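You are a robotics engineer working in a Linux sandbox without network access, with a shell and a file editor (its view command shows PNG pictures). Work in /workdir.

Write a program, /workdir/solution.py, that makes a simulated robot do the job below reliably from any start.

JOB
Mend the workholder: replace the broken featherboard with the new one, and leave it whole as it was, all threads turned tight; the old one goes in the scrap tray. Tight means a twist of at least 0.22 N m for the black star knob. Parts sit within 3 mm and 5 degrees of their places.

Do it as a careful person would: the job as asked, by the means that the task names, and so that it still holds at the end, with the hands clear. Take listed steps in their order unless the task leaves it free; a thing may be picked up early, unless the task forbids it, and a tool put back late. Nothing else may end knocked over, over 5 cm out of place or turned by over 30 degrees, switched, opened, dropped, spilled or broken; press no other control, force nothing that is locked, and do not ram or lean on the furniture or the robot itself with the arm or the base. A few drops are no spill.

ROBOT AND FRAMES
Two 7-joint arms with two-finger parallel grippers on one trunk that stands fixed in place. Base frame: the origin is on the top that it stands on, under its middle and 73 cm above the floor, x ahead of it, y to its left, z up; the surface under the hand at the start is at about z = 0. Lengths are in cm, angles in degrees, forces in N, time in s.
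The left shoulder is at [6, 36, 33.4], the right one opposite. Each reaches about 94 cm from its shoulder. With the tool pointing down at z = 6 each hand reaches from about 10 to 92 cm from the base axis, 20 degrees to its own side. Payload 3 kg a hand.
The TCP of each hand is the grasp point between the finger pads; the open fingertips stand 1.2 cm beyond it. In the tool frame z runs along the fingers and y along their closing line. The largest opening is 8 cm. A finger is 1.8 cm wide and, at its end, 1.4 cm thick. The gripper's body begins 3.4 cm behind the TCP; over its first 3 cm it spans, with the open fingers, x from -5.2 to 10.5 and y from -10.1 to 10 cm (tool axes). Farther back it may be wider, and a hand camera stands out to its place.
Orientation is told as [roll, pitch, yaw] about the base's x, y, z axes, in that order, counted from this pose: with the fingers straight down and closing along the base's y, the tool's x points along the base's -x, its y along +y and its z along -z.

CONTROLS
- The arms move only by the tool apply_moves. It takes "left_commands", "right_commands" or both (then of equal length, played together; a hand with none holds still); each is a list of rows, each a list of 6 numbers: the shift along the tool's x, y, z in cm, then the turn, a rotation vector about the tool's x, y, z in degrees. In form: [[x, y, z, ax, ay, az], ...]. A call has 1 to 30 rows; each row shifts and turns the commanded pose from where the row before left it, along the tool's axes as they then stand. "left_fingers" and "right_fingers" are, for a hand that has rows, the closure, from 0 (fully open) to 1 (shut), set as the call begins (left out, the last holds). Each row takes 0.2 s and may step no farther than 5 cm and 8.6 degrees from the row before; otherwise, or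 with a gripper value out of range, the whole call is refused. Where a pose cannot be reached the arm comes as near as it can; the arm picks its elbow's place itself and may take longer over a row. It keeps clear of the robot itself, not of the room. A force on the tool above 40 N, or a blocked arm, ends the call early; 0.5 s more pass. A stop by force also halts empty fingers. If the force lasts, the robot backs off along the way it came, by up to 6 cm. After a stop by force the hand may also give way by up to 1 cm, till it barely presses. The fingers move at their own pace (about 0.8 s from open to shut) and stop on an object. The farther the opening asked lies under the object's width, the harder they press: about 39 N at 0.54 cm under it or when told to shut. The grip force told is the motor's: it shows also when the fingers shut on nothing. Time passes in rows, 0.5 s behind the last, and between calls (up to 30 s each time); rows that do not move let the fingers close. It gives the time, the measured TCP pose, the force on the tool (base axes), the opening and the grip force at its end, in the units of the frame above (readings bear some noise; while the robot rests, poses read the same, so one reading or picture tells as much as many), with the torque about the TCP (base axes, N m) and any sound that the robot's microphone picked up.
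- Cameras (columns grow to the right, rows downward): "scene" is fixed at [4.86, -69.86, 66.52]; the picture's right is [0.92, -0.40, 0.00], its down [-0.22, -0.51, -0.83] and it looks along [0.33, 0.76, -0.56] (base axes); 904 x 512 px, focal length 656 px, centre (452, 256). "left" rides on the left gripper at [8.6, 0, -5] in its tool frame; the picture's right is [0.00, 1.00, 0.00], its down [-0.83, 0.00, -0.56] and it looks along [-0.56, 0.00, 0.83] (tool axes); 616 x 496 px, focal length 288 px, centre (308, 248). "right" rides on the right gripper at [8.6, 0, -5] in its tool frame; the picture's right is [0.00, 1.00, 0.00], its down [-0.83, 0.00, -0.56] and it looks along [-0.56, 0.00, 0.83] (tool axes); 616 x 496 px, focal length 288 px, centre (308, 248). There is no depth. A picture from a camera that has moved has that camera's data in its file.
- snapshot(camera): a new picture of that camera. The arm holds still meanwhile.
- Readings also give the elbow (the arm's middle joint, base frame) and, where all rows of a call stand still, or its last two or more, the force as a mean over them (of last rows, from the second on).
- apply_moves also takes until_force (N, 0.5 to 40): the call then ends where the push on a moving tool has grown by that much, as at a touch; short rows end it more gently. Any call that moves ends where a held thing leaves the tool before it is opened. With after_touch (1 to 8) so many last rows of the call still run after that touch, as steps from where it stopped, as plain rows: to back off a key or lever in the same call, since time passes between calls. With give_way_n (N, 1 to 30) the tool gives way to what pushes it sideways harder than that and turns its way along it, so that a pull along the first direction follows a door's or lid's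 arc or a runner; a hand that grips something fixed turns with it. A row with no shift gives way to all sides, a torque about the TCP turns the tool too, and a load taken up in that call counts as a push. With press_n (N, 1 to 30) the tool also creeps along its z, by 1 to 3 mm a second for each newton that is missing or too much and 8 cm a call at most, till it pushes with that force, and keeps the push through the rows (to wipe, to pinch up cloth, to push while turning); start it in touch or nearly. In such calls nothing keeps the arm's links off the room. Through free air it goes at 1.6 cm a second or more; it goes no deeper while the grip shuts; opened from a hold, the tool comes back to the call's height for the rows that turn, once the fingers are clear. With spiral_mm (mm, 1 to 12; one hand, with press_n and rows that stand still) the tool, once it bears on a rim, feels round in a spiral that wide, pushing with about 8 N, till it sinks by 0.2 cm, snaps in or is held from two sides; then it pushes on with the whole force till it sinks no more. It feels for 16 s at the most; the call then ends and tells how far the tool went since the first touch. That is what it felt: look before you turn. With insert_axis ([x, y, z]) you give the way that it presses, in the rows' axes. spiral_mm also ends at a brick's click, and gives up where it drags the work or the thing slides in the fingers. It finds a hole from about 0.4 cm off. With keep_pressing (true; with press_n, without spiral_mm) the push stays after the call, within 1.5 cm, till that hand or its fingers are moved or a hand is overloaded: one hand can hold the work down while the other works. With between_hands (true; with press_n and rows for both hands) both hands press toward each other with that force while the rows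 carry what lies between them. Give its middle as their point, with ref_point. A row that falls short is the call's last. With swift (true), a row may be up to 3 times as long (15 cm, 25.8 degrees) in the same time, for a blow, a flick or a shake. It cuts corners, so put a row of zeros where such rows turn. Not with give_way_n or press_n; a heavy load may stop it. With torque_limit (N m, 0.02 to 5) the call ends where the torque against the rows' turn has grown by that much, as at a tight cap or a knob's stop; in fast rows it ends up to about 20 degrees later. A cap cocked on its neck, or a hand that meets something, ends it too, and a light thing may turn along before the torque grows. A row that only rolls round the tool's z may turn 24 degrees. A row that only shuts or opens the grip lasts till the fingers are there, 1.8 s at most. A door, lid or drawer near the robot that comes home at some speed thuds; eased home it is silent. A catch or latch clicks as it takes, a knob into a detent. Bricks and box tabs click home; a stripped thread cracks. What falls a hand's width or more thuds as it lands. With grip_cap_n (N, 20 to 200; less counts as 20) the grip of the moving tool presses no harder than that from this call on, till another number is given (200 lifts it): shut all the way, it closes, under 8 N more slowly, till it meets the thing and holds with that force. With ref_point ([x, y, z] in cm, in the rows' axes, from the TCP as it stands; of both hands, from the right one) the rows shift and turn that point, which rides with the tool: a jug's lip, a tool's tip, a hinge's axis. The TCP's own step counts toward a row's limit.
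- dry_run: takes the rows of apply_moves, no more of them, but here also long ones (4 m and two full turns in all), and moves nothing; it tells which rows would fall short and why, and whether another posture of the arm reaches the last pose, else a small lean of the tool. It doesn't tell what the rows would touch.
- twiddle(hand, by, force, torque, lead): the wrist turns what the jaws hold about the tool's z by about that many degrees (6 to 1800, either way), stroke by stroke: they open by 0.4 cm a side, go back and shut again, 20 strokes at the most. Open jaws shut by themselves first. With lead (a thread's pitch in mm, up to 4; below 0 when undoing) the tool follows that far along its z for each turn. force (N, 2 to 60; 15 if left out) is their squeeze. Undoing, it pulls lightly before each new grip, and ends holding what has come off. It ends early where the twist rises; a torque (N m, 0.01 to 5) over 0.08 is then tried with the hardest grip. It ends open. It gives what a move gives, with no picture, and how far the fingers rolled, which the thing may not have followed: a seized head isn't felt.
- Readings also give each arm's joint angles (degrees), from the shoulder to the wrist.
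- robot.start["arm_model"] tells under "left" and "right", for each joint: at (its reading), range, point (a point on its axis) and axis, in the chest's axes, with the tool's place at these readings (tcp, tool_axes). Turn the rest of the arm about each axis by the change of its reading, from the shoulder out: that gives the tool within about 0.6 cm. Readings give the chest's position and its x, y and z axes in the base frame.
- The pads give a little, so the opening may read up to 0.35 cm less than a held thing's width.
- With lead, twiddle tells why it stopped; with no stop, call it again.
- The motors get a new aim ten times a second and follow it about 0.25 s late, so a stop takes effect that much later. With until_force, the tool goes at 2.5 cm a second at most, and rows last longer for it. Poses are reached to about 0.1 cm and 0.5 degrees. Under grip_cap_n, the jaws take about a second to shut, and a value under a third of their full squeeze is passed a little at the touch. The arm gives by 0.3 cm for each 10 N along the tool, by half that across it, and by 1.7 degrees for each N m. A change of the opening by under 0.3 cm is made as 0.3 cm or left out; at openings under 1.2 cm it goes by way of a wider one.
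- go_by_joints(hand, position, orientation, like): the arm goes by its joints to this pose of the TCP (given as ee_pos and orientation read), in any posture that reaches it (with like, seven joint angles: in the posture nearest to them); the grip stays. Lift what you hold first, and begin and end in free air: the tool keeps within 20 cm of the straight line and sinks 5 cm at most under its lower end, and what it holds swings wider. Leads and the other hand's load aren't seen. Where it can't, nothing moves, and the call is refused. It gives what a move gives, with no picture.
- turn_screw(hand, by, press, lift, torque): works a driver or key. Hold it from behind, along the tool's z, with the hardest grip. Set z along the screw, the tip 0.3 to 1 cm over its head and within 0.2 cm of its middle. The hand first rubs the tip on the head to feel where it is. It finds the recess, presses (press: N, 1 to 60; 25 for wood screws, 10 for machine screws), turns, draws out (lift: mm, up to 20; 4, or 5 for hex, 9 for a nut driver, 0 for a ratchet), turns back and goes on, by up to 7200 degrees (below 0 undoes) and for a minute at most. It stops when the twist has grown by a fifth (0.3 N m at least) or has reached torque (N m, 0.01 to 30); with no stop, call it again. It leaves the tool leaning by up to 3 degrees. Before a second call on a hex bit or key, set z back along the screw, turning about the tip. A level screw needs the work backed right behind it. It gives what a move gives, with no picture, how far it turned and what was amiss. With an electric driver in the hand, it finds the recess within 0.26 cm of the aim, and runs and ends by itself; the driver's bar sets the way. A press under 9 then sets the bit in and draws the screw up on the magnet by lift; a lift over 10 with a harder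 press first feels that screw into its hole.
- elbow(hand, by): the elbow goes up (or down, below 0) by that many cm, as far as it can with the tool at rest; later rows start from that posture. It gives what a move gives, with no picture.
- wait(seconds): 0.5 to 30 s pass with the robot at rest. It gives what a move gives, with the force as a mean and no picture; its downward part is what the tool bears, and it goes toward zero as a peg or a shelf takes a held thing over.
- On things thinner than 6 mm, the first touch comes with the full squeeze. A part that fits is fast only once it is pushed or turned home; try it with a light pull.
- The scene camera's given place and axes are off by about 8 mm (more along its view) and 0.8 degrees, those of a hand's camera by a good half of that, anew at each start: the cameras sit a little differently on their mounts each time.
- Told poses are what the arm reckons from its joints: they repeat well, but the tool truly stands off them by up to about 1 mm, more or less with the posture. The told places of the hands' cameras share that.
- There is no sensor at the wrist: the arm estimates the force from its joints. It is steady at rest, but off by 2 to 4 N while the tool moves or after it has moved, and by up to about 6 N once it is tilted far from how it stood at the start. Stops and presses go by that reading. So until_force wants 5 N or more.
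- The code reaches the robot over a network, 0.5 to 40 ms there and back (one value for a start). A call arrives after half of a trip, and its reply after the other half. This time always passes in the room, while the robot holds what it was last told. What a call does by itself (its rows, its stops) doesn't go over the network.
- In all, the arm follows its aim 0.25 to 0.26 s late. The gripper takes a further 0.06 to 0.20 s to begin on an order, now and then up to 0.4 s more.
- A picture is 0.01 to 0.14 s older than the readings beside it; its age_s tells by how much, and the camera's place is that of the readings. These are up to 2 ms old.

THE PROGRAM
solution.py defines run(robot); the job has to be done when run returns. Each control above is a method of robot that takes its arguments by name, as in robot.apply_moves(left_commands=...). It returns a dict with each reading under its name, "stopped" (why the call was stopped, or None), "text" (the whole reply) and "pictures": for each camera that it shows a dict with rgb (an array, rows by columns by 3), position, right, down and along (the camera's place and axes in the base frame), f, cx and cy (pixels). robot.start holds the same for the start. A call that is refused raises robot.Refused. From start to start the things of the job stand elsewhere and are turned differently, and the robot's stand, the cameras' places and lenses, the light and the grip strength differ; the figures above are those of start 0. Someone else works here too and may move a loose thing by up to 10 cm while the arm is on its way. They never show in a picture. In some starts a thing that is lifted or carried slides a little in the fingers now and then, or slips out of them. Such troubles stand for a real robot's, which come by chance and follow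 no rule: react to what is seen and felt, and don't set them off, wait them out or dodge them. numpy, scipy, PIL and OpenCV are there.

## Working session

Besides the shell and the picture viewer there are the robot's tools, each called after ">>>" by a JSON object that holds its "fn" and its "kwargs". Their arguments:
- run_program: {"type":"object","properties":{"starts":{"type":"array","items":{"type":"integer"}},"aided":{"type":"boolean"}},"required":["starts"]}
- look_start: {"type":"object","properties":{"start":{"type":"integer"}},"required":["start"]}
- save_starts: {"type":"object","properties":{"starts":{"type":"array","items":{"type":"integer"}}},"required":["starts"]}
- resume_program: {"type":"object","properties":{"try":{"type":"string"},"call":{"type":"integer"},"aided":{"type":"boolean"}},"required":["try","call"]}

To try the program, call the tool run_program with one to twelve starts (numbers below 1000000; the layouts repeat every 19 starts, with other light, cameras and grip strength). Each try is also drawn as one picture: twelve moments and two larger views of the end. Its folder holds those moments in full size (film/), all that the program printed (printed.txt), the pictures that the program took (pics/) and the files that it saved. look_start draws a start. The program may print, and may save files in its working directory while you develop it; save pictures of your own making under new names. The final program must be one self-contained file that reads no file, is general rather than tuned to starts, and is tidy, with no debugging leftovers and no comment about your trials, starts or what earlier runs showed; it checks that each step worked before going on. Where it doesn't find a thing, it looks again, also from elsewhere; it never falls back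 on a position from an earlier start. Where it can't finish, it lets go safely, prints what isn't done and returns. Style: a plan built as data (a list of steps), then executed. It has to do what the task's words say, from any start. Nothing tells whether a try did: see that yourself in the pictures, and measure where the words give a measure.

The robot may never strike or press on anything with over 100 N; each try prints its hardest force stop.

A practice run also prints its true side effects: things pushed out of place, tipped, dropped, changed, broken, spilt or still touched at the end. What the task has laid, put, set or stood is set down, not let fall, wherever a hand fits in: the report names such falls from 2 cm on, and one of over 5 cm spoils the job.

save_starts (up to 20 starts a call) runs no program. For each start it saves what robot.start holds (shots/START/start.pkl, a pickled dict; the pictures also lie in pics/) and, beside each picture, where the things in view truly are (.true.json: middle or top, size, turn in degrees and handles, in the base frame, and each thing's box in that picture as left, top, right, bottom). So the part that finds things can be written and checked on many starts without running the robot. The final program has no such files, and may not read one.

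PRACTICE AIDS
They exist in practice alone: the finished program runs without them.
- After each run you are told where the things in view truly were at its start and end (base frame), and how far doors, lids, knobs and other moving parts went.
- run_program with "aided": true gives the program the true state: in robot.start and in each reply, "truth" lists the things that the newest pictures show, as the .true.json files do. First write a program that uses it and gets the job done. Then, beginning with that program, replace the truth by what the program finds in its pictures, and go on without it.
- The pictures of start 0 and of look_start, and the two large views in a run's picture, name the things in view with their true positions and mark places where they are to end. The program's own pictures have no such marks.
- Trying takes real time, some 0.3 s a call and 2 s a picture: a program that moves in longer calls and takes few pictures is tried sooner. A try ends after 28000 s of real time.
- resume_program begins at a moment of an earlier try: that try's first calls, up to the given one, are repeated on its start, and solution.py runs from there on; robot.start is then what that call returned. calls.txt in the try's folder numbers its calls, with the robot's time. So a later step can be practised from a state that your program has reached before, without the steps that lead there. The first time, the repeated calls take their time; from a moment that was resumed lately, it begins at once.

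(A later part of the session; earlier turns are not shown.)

```bash
cd /workdir; f(){ grep -v "^   X .\"left joints allow[^,]*,[^,]*$" $1 | sed 's/ q \[[^]]*\]//; s/(left hand): the force on the tool changed.*//; s/, .foot_top_z/ ft/; s/.name.: //; s/.centre.: //' | cut -c1-260; }; f runs/009_start0/log.txt | grep -v "9.5, 8.7"; f runs/009_start6/log.txt | grep -v "14.5, 8.7" | sed 's/apply_moves {} ([0-9.]*s) t [0-9.]* //; s/T {.black star knob., //; s/stop None//; s/, .tilt.*//' | paste - - | cut -c1-170 | tail -52
```

```text
go [40.5  1.5 16. ] t 3.2 [40.53, 1.43, 16.04] [0.1, 0.0, -90.0] F [0.9, 0.0, 1.3] M [0.24, 0.08, 0.14] w 5.4 g 0.0 stop None
go [40.5  1.5  9.6] t 4.5 [40.51, 1.47, 9.68] [0.1, 0.1, -90.0] F [0.1, 0.0, 1.2] M [0.26, 0.06, 0.08] w 5.4 g 0.2 stop None
twiddle {'hand': 'left', 'by': -120, 'force': 30, 'lead': -1.25, 'torque': 1.0} (14.9s) t 14.8 [40.54, 1.52, 9.71] [0.1, 0.0, 30.0] F [0.1, 0.9, 1.6] M [0.21, -0.08, -0.03] w 5.75 g 0.1 stop None
   X ['fingers rolled: -120.0', 'strokes: 2']
    T {'black star knob', [40.5, 1.5, 8.8], 'yaw': 30.0, 'tilt': 0 ft': [7.4, 10.1]}
twiddle {'hand': 'left', 'by': 240, 'force': 30, 'lead': 1.25, 'torque': 0.15} (17.0s) t 31.3 [40.51, 1.49, 9.67] [0.4, 0.1, -35.4] F [0.3, -0.2, 0.9] M [0.2, 0.1, -0.01] w 5.75 g 0.0 stop the twist at the wrist rose to the torque asked for
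   X ['fingers rolled: 114.0', 'strokes: 3', 'stopped: the twist at the wrist rose to the torque asked for']
    T {'black star knob', [40.5, 1.5, 8.7], 'yaw': -95.0, 'tilt': 0 ft': [7.4, 10.1]}
twiddle {'hand': 'left', 'by': 240, 'force': 30, 'lead': 1.25, 'torque': 0.25} (13.2s) t 44.1 [40.51, 1.48, 9.66] [0.3, 0.1, -42.7] F [0.2, -0.4, 1.6] M [0.27, -0.04, 0.1] w 5.75 g 0.0 stop the twist at the wrist rose to the torque asked for
   X ['fingers rolled: 2.0', 'strokes: 2', 'stopped: the twist at the wrist rose to the torque asked for']
    T {'black star knob', [40.5, 1.5, 8.7], 'yaw': -104.0, 'tilt': 0 ft': [7.4, 10.1]}
twiddle {'hand': 'left', 'by': 240, 'force': 30, 'lead': 1.25, 'torque': 0.35} (13.0s) t 56.8 [40.52, 1.47, 9.65] [0.3, 0.2, -47.0] F [1.4, 0.4, 0.1] M [0.16, 0.19, 0.02] w 5.75 g 0.0 stop the twist at the wrist rose to the torque asked for
   X ['fingers rolled: 1.0', 'strokes: 2', 'stopped: the twist at the wrist rose to the torque asked for']
    T {'black star knob', [40.5, 1.5, 8.7], 'yaw': -108.0, 'tilt': 0 ft': [7.4, 10.1]}
twiddle {'hand': 'left', 'by': 240, 'force': 30, 'lead': 1.25, 'torque': 0.5} (15.8s) t 70.2 [40.53, 1.43, 9.58] [0.1, 0.2, -61.9] F [0.4, 1.1, 1.4] M [-0.04, 0.01, 0.3] w 5.75 g 0.1 stop the twist at the wrist rose to the torque asked for
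   X ['fingers rolled: 10.0', 'strokes: 2', 'stopped: the twist at the wrist rose to the torque asked for']
    T {'black star knob', [40.5, 1.5, 8.7], 'yaw': -123.0, 'tilt': 0 ft': [7.4, 10.1]}
twiddle {'hand': 'left', 'by': 240, 'force': 30, 'lead': 1.25, 'torque': 0.7} (14.9s) t 83.0 [40.53, 1.39, 9.55] [0.0, 0.2, -68.1] F [0.2, 0.9, 0.2] M [0.02, -0.16, 0.11] w 5.75 g 0.0 stop the twist at the wrist rose to the torque asked for
   X ['fingers rolled: 1.0', 'strokes: 2', 'stopped: the twist at the wrist rose to the torque asked for']
    T {'black star knob', [40.5, 1.5, 8.7], 'yaw': -129.0, 'tilt': 0 ft': [7.4, 10.1]}
twiddle {'hand': 'left', 'by': 240, 'force': 30, 'lead': 1.25, 'torque': 1.0} (13.9s) t 96.3 [40.54, 1.33, 9.53] [-0.1, 0.2, -78.4] F [0.7, 0.2, 0.9] M [0.18, 0.19, 0.08] w 5.75 g 0.1 stop the twist at the wrist rose to the torque asked for
   X ['fingers rolled: 1.0', 'strokes: 2', 'stopped: the twist at the wrist rose to the torque asked for']
    T {'black star knob', [40.5, 1.5, 8.7], 'yaw': -138.0, 'tilt': 0 ft': [7.4, 10.1]}
twiddle {'hand': 'left', 'by': 240, 'force': 30, 'lead': 1.25, 'torque': 1.5} (25.0s) t 119.5 [40.42, 1.24, 9.59] [0.0, 0.4, -103.6] F [4.2, -2.1, -0.3] M [0.38, 0.45, 0.35] w 4.03 g 33.1 stop the force on the tool passed its limit at 40 N (the readings are fr
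   X ['stops so far: 1, the hardest at 40 N', 'stopped: the force on the tool passed its limit at 40 N (the readings are from after the stop); the commanded pose is now the measured one', 'fingers rolled: 74.0', 'strokes: 3']
    T {'black star knob', [40.5, 1.5, 8.7], 'yaw': -149.0, 'tilt': 0 ft': [7.4, 10.1]}
apply_moves {'left_fingers': 1.0, 'grip_cap_n': 200} (2.4s) t 6.2 [40.51, 6.48, 9.61] [-0.1, -0.1, -90.0] F [-0.7, 0.2, 0.7] M [0.04, -0.04, 0.12] w 3.74 g 36.9 	[40.52, 
    [40.5, 6.5, 8.7], 'yaw': -88.0	[40.52, 6.48, 9.61] [-0.2, -0.1, -87.3] F [-0.1, 0.4, -0.1] M [0.07, 0.04, 0.1] w 3.74 g 36.6 
    [40.5, 6.5, 8.7], 'yaw': -87.0	[40.52, 6.48, 9.61] [-0.1, -0.1, -85.6] F [-0.1, 0.4, 0.7] M [0.08, 0.01, 0.16] w 3.74 g 37.1 
    [40.5, 6.5, 8.7], 'yaw': -86.0	[40.52, 6.48, 9.61] [-0.2, -0.1, -84.2] F [-1.3, 0.9, 1.0] M [0.01, -0.09, 0.15] w 3.74 g 36.6 
    [40.5, 6.5, 8.7], 'yaw': -84.0	[40.52, 6.48, 9.61] [-0.2, -0.2, -82.6] F [0.1, 0.6, 1.1] M [0.09, -0.03, 0.19] w 3.74 g 36.6 
    [40.5, 6.5, 8.7], 'yaw': -83.0	[40.52, 6.48, 9.61] [-0.2, -0.2, -80.9] F [0.8, 1.0, 0.5] M [0.1, 0.01, 0.12] w 3.74 g 37.0 
    [40.5, 6.5, 8.7], 'yaw': -81.0	[40.52, 6.48, 9.61] [-0.1, -0.2, -79.5] F [0.3, 1.5, 0.3] M [-0.03, -0.01, 0.18] w 3.74 g 36.9 
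    [40.5, 6.5, 8.7], 'yaw': -80.0	[40.52, 6.48, 9.61] [-0.2, -0.2, -77.8] F [0.3, 1.7, -0.2] M [-0.1, 0.01, 0.22] w 3.74 g 36.9 
    [40.5, 6.5, 8.7], 'yaw': -78.0	[40.53, 6.48, 9.61] [-0.2, -0.2, -76.6] F [0.2, 1.4, -0.9] M [-0.08, 0.01, 0.1] w 3.74 g 37.4 
    [40.5, 6.5, 8.7], 'yaw': -77.0	[40.53, 6.48, 9.61] [-0.2, -0.2, -75.2] F [0.5, 1.5, -1.0] M [-0.12, 0.05, 0.13] w 3.74 g 36.9 
    [40.5, 6.5, 8.7], 'yaw': -75.0	[40.55, 6.5, 9.62] [-0.2, -0.2, -34.9] F [-0.1, -0.3, 0.0] M [-0.02, -0.17, 0.08] w 3.74 g 37.2 
    [40.5, 6.5, 8.8], 'yaw': -35.0	[40.55, 6.5, 9.62] [-0.2, -0.2, -37.9] F [-1.6, 0.0, 0.6] M [-0.04, -0.29, 0.13] w 3.74 g 37.1 
    [40.5, 6.5, 8.8], 'yaw': -38.0	[40.55, 6.5, 9.62] [-0.2, -0.2, -41.0] F [0.3, 1.8, -0.2] M [-0.21, 0.04, 0.16] w 3.74 g 37.0 
    [40.5, 6.5, 8.8], 'yaw': -41.0	[40.55, 6.5, 9.62] [-0.2, -0.2, -44.0] F [-2.1, 1.1, 0.3] M [-0.16, -0.14, 0.19] w 3.74 g 37.2 
    [40.5, 6.5, 8.8], 'yaw': -44.0	[40.55, 6.49, 9.62] [-0.2, -0.2, -46.9] F [-1.3, 0.0, -0.1] M [0.13, 0.0, 0.18] w 3.74 g 37.0 
    [40.5, 6.5, 8.8], 'yaw': -47.0	[40.54, 6.49, 9.62] [-0.2, -0.2, -49.7] F [-0.4, 1.0, -0.9] M [0.01, 0.06, 0.19] w 3.74 g 37.0 
    [40.5, 6.5, 8.8], 'yaw': -50.0	[40.54, 6.49, 9.62] [-0.2, -0.2, -52.9] F [-0.7, 0.2, -0.7] M [0.09, 0.0, 0.24] w 3.74 g 37.4 
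    [40.5, 6.5, 8.8], 'yaw': -53.0	[40.54, 6.49, 9.62] [-0.2, -0.2, -56.0] F [-2.3, -0.9, 0.5] M [0.02, -0.01, 0.27] w 3.74 g 36.8 
    [40.5, 6.5, 8.7], 'yaw': -56.0	[40.54, 6.49, 9.62] [-0.2, -0.2, -59.0] F [-2.9, -0.9, 0.8] M [0.03, -0.17, 0.27] w 3.74 g 37.3 
    [40.5, 6.5, 8.7], 'yaw': -59.0	[40.54, 6.49, 9.61] [-0.2, -0.2, -61.8] F [-0.1, -1.1, 1.1] M [0.15, 0.08, 0.25] w 3.74 g 36.9 
    [40.5, 6.5, 8.7], 'yaw': -62.0	[40.53, 6.49, 9.61] [-0.2, -0.2, -64.8] F [-0.8, -0.4, -0.7] M [0.03, 0.01, 0.17] w 3.74 g 36.8 
    [40.5, 6.5, 8.7], 'yaw': -65.0	[40.53, 6.49, 9.61] [-0.1, -0.2, -67.8] F [-1.7, -0.7, 0.6] M [-0.01, -0.06, 0.22] w 3.74 g 36.7 
    [40.5, 6.5, 8.7], 'yaw': -68.0	[40.53, 6.48, 9.61] [-0.2, -0.2, -71.0] F [-0.4, -0.5, 0.7] M [0.11, -0.01, 0.22] w 3.74 g 36.8 
    [40.5, 6.5, 8.7], 'yaw': -71.0	[40.53, 6.48, 9.61] [-0.2, -0.2, -73.8] F [0.3, -0.6, 0.2] M [0.08, 0.07, 0.28] w 3.74 g 36.5 
    [40.5, 6.5, 8.7], 'yaw': -74.0	[40.53, 6.48, 9.61] [-0.2, -0.2, -76.8] F [-1.9, -1.4, 0.6] M [0.15, -0.1, 0.19] w 3.74 g 36.2 
    [40.5, 6.5, 8.7], 'yaw': -77.0	[40.52, 6.48, 9.61] [-0.2, -0.2, -79.7] F [-1.2, 0.4, 0.5] M [-0.06, 0.02, 0.21] w 3.74 g 37.0 
    [40.5, 6.5, 8.7], 'yaw': -80.0	[40.52, 6.48, 9.61] [-0.2, -0.2, -82.7] F [-1.1, 0.8, 0.1] M [-0.11, -0.08, 0.26] w 3.74 g 36.8 
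    [40.5, 6.5, 8.7], 'yaw': -83.0	[40.52, 6.48, 9.61] [-0.2, -0.2, -85.6] F [-0.7, -0.4, 1.6] M [-0.03, -0.07, 0.23] w 3.74 g 37.0 
    [40.5, 6.5, 8.7], 'yaw': -86.0	[40.52, 6.48, 9.61] [-0.2, -0.2, -88.7] F [-0.5, -0.4, 1.3] M [-0.08, 0.06, 0.2] w 3.74 g 36.4 
    [40.5, 6.5, 8.7], 'yaw': -89.0	[40.51, 6.48, 9.6] [-0.2, -0.2, -91.8] F [-0.7, -0.3, -0.3] M [-0.03, -0.02, 0.21] w 3.74 g 37.0 
    [40.5, 6.5, 8.7], 'yaw': -92.0	[40.51, 6.48, 9.6] [-0.2, -0.2, -94.8] F [-1.5, -0.4, 0.8] M [0.06, -0.01, 0.21] w 3.74 g 36.5 
    [40.5, 6.5, 8.7], 'yaw': -95.0	[40.51, 6.48, 9.6] [-0.2, -0.2, -97.5] F [-2.5, -0.7, 1.5] M [0.2, -0.14, 0.35] w 3.74 g 37.3 
    [40.5, 6.5, 8.7], 'yaw': -98.0	[40.51, 6.48, 9.6] [-0.2, -0.2, -100.7] F [-3.6, 0.4, 0.9] M [0.13, -0.3, 0.25] w 3.74 g 37.2 
    [40.5, 6.5, 8.7], 'yaw': -101.0	[40.48, 6.47, 9.6] [-0.2, -0.2, -103.6] F [-1.8, 0.6, 0.5] M [0.19, -0.29, 0.4] w 3.74 g 36.5 
    [40.5, 6.5, 8.7], 'yaw': -104.0	[40.48, 6.47, 9.6] [-0.1, -0.2, -106.3] F [-0.7, 0.2, 0.7] M [-0.19, 0.07, 0.23] w 3.74 g 36.8 
    [40.5, 6.5, 8.7], 'yaw': -106.0	[40.48, 6.47, 9.6] [-0.2, -0.2, -109.3] F [-0.4, -1.8, 0.1] M [-0.07, 0.06, 0.35] w 3.74 g 37.5 
    [40.5, 6.5, 8.7], 'yaw': -109.0	[40.48, 6.48, 9.6] [-0.1, -0.2, -112.3] F [0.4, -1.6, 0.6] M [-0.23, 0.05, 0.54] w 3.74 g 36.8 
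    [40.5, 6.5, 8.7], 'yaw': -112.0	[40.47, 6.48, 9.6] [-0.1, -0.2, -115.4] F [-0.6, -1.0, 2.3] M [0.49, 0.19, 0.52] w 3.74 g 37.0 
    [40.5, 6.5, 8.7], 'yaw': -115.0	[40.47, 6.48, 9.6] [-0.2, -0.1, -117.9] F [-8.4, 2.4, 6.7] M [-0.14, 0.21, 0.51] w 3.74 g 37.2 
    [40.5, 6.5, 8.7], 'yaw': -118.0	[40.47, 6.48, 9.6] [-0.2, -0.1, -120.9] F [-4.3, 2.5, 6.5] M [0.03, 0.55, 0.64] w 3.74 g 36.9 
    [40.5, 6.5, 8.7], 'yaw': -120.0	[40.47, 6.48, 9.59] [-0.3, 0.0, -123.8] F [-6.7, 3.4, 5.3] M [0.09, 0.37, 0.66] w 3.76 g 37.0 
    [40.5, 6.5, 8.7], 'yaw': -123.0	[40.47, 6.48, 9.58] [-0.3, 0.0, -126.8] F [-3.3, -2.4, 0.1] M [-0.31, -0.56, 0.68] w 3.76 g 37.0 
    [40.5, 6.5, 8.7], 'yaw': -125.0	[40.47, 6.49, 9.57] [-0.1, 0.0, -129.5] F [-0.9, -4.2, 2.0] M [0.4, 0.01, 0.89] w 3.76 g 36.4 
    [40.5, 6.5, 8.7], 'yaw': -128.0	[40.47, 6.49, 9.57] [-0.1, -0.1, -132.4] F [-2.5, -3.3, 1.0] M [0.53, 0.07, 0.87] w 3.76 g 36.6 
    [40.5, 6.5, 8.7], 'yaw': -130.0	[40.47, 6.49, 9.58] [-0.2, -0.2, -135.4] F [-7.5, 3.2, 1.3] M [-1.05, -0.51, 0.87] w 3.77 g 36.8 
    [40.5, 6.5, 8.7], 'yaw': -133.0	[40.48, 6.5, 9.57] [-0.1, -0.1, -138.3] F [-5.2, -2.7, 0.7] M [0.56, 0.11, 0.94] w 3.79 g 36.9 
    [40.5, 6.5, 8.7], 'yaw': -135.0	[40.48, 6.51, 9.57] [-0.1, -0.2, -141.0] F [-1.3, -3.0, 1.0] M [0.74, 0.13, 1.03] w 3.81 g 37.4 
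    [40.5, 6.5, 8.7], 'yaw': -137.0	[40.48, 6.51, 9.57] [0.1, 0.1, -144.3] F [1.1, -3.5, 1.0] M [-0.08, -0.1, 1.0] w 3.86 g 36.8 
    [40.5, 6.5, 8.7], 'yaw': -139.0	[40.54, 6.51, 9.56] [0.0, 0.1, -147.2] F [-1.8, 3.8, 2.6] M [0.45, 0.01, 1.01] w 3.93 g 36.8 
    [40.5, 6.5, 8.7], 'yaw': -139.0	[40.55, 6.52, 9.56] [-0.1, 0.1, -150.2] F [1.2, 2.9, 0.5] M [-0.6, -0.29, 1.0] w 3.96 g 37.0 
    [40.5, 6.5, 8.7], 'yaw': -140.0	[40.53, 6.51, 9.56] [-0.1, 0.0, -153.2] F [-0.2, 0.8, 2.6] M [0.29, 0.19, 1.27] w 4.0 g 36.6 
    [40.5, 6.5, 8.7], 'yaw': -142.0	
```

```bash
cd /workdir && ls && ls dev runs && cat dev/base.py && cat dev/e7.py
```

```text
dev
layouts.txt
m.png
m0.png
m1.png
pics
runs
shots
solution.py
start0
dev:
base.py
e1.py
e2.py
e3.py
e4.py
e5.py
e6.py
e7.py
mont.py
ortho.py

runs:
002_start0
003_start0
004_start0
005_start0
006_start0
007_start0
007_start1
007_start11
007_start13
007_start2
007_start3
007_start4
007_start5
007_start6
007_start7
007_start8
007_start9
008_start0
009_start0
009_start14
009_start17
009_start6
import numpy as np, pickle, time, os
from scipy.spatial.transform import Rotation as Rot
R0 = np.diag([-1.0, 1.0, -1.0])
def rpy2R(o): return Rot.from_euler('xyz', o, degrees=True).as_matrix() @ R0
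def down(yaw, tilt=0.0):
    return Rot.from_euler('z', yaw, degrees=True).as_matrix() @ Rot.from_euler('y', tilt, degrees=True).as_matrix() @ R0
class Dev:
    def __init__(s, robot):
        s.r = robot; s.last = robot.start; s.n = 0; s.cmd={h: s.pose(h) for h in ('left','right')}
    def pose(s, h):
        return np.array(s.last[h+'_ee_pos'], float), rpy2R(s.last[h+'_orientation'])
    def show(s, h, tag=''):
        l = s.last
        print(tag, 't', l['clock'], l[h+'_ee_pos'], l[h+'_orientation'], 'F', l[h+'_wrist_force'], 'M', l[h+'_moment'], 'w', l[h+'_grip_width'], 'g', l[h+'_gripper_force'], 'q', l[h+'_joint angles'], 'stop', l['stopped'], flush=True)
    def rows(s, h, p, R, step=3.0, turn=7.0):
        p0, Ra = s.cmd[h]
        rv = Rot.from_matrix(Ra.T @ R).as_rotvec(degrees=True)
        d = np.array(p, float) - p0
        n = max(1, int(np.ceil(max(np.linalg.norm(d)/step, np.linalg.norm(rv)/turn))))
        out = []
        for i in range(n):
            Ri = Ra @ Rot.from_rotvec(rv*i/n, degrees=True).as_matrix()
            out.append([float(v) for v in np.r_[Ri.T @ d / n, rv / n]])
        return out
    def go(s, h, p, R=None, step=3.0, turn=7.0, fingers=None, **kw):
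        if R is None: R = s.cmd[h][1]
        rows = s.rows(h, p, R, step, turn)
        for i in range(0, len(rows), 30):
            a = {h+'_commands': rows[i:i+30]}
            if fingers is not None: a[h+'_fingers'] = fingers
            s.last = s.r.apply_moves(**a, **kw)
            if s.last['stopped']: break
        s.show(h, 'go %s' % np.round(p, 2))
        if s.last['stopped']:
            a, b = s.cmd[h][0], np.array(p, float)
            u = (b-a)/max(1e-9, np.linalg.norm(b-a))
            if 'limit' in s.last['stopped']: raise RuntimeError('force stop')
            s.cmd[h] = (a + u*((s.pose(h)[0]-a)@u), R)
        else: s.cmd[h] = (np.array(p, float), R)
        return s.last
    def grip(s, h, w, **kw):
        s.last = s.r.apply_moves(**{h+'_commands': [[0]*6], h+'_fingers': 1-w/8}, **kw)
        s.show(h, 'grip %.2f' % w)
    def snap(s, h, tag=''):
        r = s.r.snapshot(camera=h)
        pic = dict(r['pictures'][h])
        d = {k: v for k, v in s.last.items() if k != 'pictures'}
        d.update({k: v for k, v in r.items() if k != 'pictures'})
        pickle.dump({'pic': pic, 'read': d, 'hand': h, 'tag': tag}, open('s%03d_%s.pkl' % (s.n, tag), 'wb')); s.n += 1
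        return pic
    def truth(s, names=None):
        for o in s.last.get('truth', []):
            if names is None or any(n in o['name'] for n in names): print('    T', {k: v for k, v in o.items() if k not in ('box', 'size')})
    def extra(s):
        print('   X', [l for l in s.last['text'].split('\n') if not l.startswith(('left_', 'right_', 'chest', 'clock'))])
    def call(s, name, h, **kw):
        t = time.time()
        s.last = getattr(s.r, name)(**kw); s.show(h, '%s %s (%.1fs)' % (name, {k: v for k, v in kw.items() if 'commands' not in k}, time.time()-t)); s.extra()
        if name != 'apply_moves': s.cmd[h] = s.pose(h)
        return s.last
import sys
_out = open('log.txt', 'w')
_print = print
def print(*a, **k):
    k.pop('flush', None); _print(*a, file=_out, flush=True, **k)
def run(robot):
    d = Dev(robot); h='left'
    T={o['name']:o for o in robot.start['truth']}
    key=T['new featherboard']['centre'][0]
    cx,cy=T['orange featherboard']['centre'][:2]; cy+=3.4
    def rel(rows, **kw):
        d.call('apply_moves', h, left_commands=rows, **kw)
        p,R=d.cmd[h]
        for r in rows: p=p+R@np.array(r[:3],float); R=R@Rot.from_rotvec(r[3:],degrees=True).as_matrix()
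        d.cmd[h]=d.pose(h) if d.last['stopped'] else (p,R)
    def put(p, R, z):
        d.go(h, [p[0],p[1],z+1.5], R); d.go(h, [p[0],p[1],z-1], R, step=0.3, until_force=6)
    def unscrew(y, n=9):
        d.go(h,[cx,y,16],down(-100),fingers=1-5.4/8); d.go(h,[cx,y,16],down(-210)); d.go(h,[cx,y,9.6],step=2)
        for i in range(n):
            rel([[0]*6], left_fingers=1.0, grip_cap_n=200)
            rel([[0,0,-0.125/15,0,0,-24]]*10)
            rel([[0]*6], left_fingers=1-5.0/8)
            rel([[0,0,0,0,0,24]]*10)
        if n<9: return
        rel([[0]*6], left_fingers=1.0)
        rel([[0,0,-0.125/15,0,0,-24]]*10)
        d.go(h,[cx,y,12.5],step=0.5,until_force=10); d.truth(['knob'])
        d.go(h,[cx,y,12.5],down(-90))
    def tk(): d.snap(h,'k'); d.truth(['knob'])
    if key==20.1:
        y=cy-4
        d.go(h,[cx,y,16],down(-90),fingers=1-5.4/8); d.go(h,[cx,y,9.6],step=2)
        d.call('twiddle',h,hand=h,by=-120,force=30,lead=-1.25,torque=1.0); tk()
        for tq in (0.15,0.25,0.35,0.5,0.7,1.0,1.5):
            d.call('twiddle',h,hand=h,by=240,force=30,lead=1.25,torque=tq); tk()
    if key==38.8:
        y=cy-4
        d.go(h,[cx,y,16],down(-90),fingers=1-5.4/8); d.go(h,[cx,y,9.6],step=2)
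        rel([[0]*6], left_fingers=1.0, grip_cap_n=200)
        for i in range(10): rel([[0,0,0,0,0,-1.5]]+[[0]*6]*2); tk()
        rel([[0,0,0,0,0,-10]]*4); tk()
        for i in range(40): rel([[0,0,0,0,0,3]]+[[0]*6]*2); tk()
    if key==24.4:
        y=cy-4; unscrew(y)
        for dx,dy in ((0,0),(0.1,0),(0.2,0),(0,0.2),(0.3,0),(0,-0.3)):
            print('OFFSET',dx,dy)
            d.go(h,[cx+dx,y+dy,11.3],down(30)); d.go(h,[cx+dx,y+dy,9.8],step=0.2,until_force=8); d.truth(['knob'])
            rel([[0,0,0.125/15,0,0,24]]*10); d.truth(['knob'])
            p=d.cmd[h][0]
            d.go(h,p+[0,0,0.8],step=0.1,until_force=8); d.truth(['knob'])
            if d.last['stopped']:
                rel([[0,0,-0.125/15,0,0,-24]]*12); d.go(h,[cx+dx,y+dy,11.3],step=0.1,until_force=8); d.truth(['knob'])
            else: d.go(h,[cx+dx,y+dy,11.3],down(-90))
        d.go(h,[cx,y,13],down(-30)); d.go(h,[30,20,13]); put([30,20],down(-30),2.6); d.grip(h,5.4); d.go(h,[30,20,14]); d.go(h,[cx,y,14],down(-90),fingers=0.5)
        d.go(h,[cx,y,7.9],step=1); d.grip(h,0); d.go(h,[cx,y,10.2],step=0.5)
        for dx,dy in ((0,0),(0.1,0),(0.2,0),(0,0.2),(0.3,0),(0,-0.3),(-0.4,0)):
            print('OFFSET',dx,dy)
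            d.go(h,[cx+dx,y+dy,10.2]); d.go(h,[cx+dx,y+dy,8.5],step=0.25,until_force=12); d.truth(['washer']); d.go(h,[cx+dx,y+dy,10.2],step=0.5)
    if key==27.3:
        for y,P in ((cy+4,[30,22]),(cy-4,[29,14])):
            unscrew(y); d.go(h,P+[13]); put(P,down(-90),2.6); d.grip(h,5.4); d.go(h,P+[14])
        for y,P in ((cy+4,[28,5]),(cy-4,[28,-3])):
            d.go(h,[cx,y,14],down(-90),fingers=0.5); d.go(h,[cx,y,7.9],step=1); d.grip(h,0); d.go(h,[cx,y,11],step=0.5); d.go(h,P+[11]); put(P,down(-90),1.3); d.grip(h,4.2); d.go(h,P+[14]); d.truth(['washer'])
        d.go(h,[cx,cy,14],fingers=0.1); d.go(h,[cx,cy,6.5],step=1); d.grip(h,0); d.go(h,[cx,cy,10.3],step=0.5)
        for dx,dy in ((0,0),(0.1,0),(0.2,0),(-0.1,0),(-0.2,0),(0,0.1),(0,0.2),(0,-0.1),(0,-0.2),(0.3,0)):
            print('OFFSET',dx,dy)
            d.go(h,[cx+dx,cy+dy,10.3]); d.go(h,[cx+dx,cy+dy,8.8],step=0.25,until_force=15); d.truth(['orange']); d.go(h,[cx+dx,cy+dy,10.3],step=0.5)
        d.go(h,[cx+0.25,cy+0.15,10.0])
        d.call('apply_moves',h,left_commands=[[0]*6]*10,press_n=10,spiral_mm=5); d.cmd[h]=d.pose(h); d.truth(['orange'])
        p=d.cmd[h][0]; d.go(h,[p[0],p[1],12],step=0.5)
        d.go(h,[40,-18,12],down(-90)); put([40,-18],down(-90),1.3); d.grip(h,7); d.go(h,[40,-18,14])
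        d.go(h,[cx,cy,14]); d.go(h,[cx,cy,4.9],step=1); d.grip(h,0); d.go(h,[cx,cy,12],step=0.7); d.go(h,[18,-8,12]); put([18,-8],down(-90),1.7); d.grip(h,7.2); d.go(h,[18,-8,14]); d.go(h,[cx,cy,14])
        for dy in (0,0.3,0.6,-0.3,-0.6):
            print('DEPTH',dy)
            d.go(h, [cx, cy+dy, 5.5]); d.go(h, [cx, cy+dy, 3.1], step=0.3, until_force=6); d.go(h, [cx, cy+dy, 5.5])
        d.go(h,[cx,cy,14]); d.snap(h,'studs'); d.go(h,[cx,cy-4,11]); d.snap(h,'studs'); d.go(h,[cx+3,cy,11],down(0)); d.snap(h,'studs'); d.go(h,[cx-2,cy,11],down(0)); d.snap(h,'studs')
```

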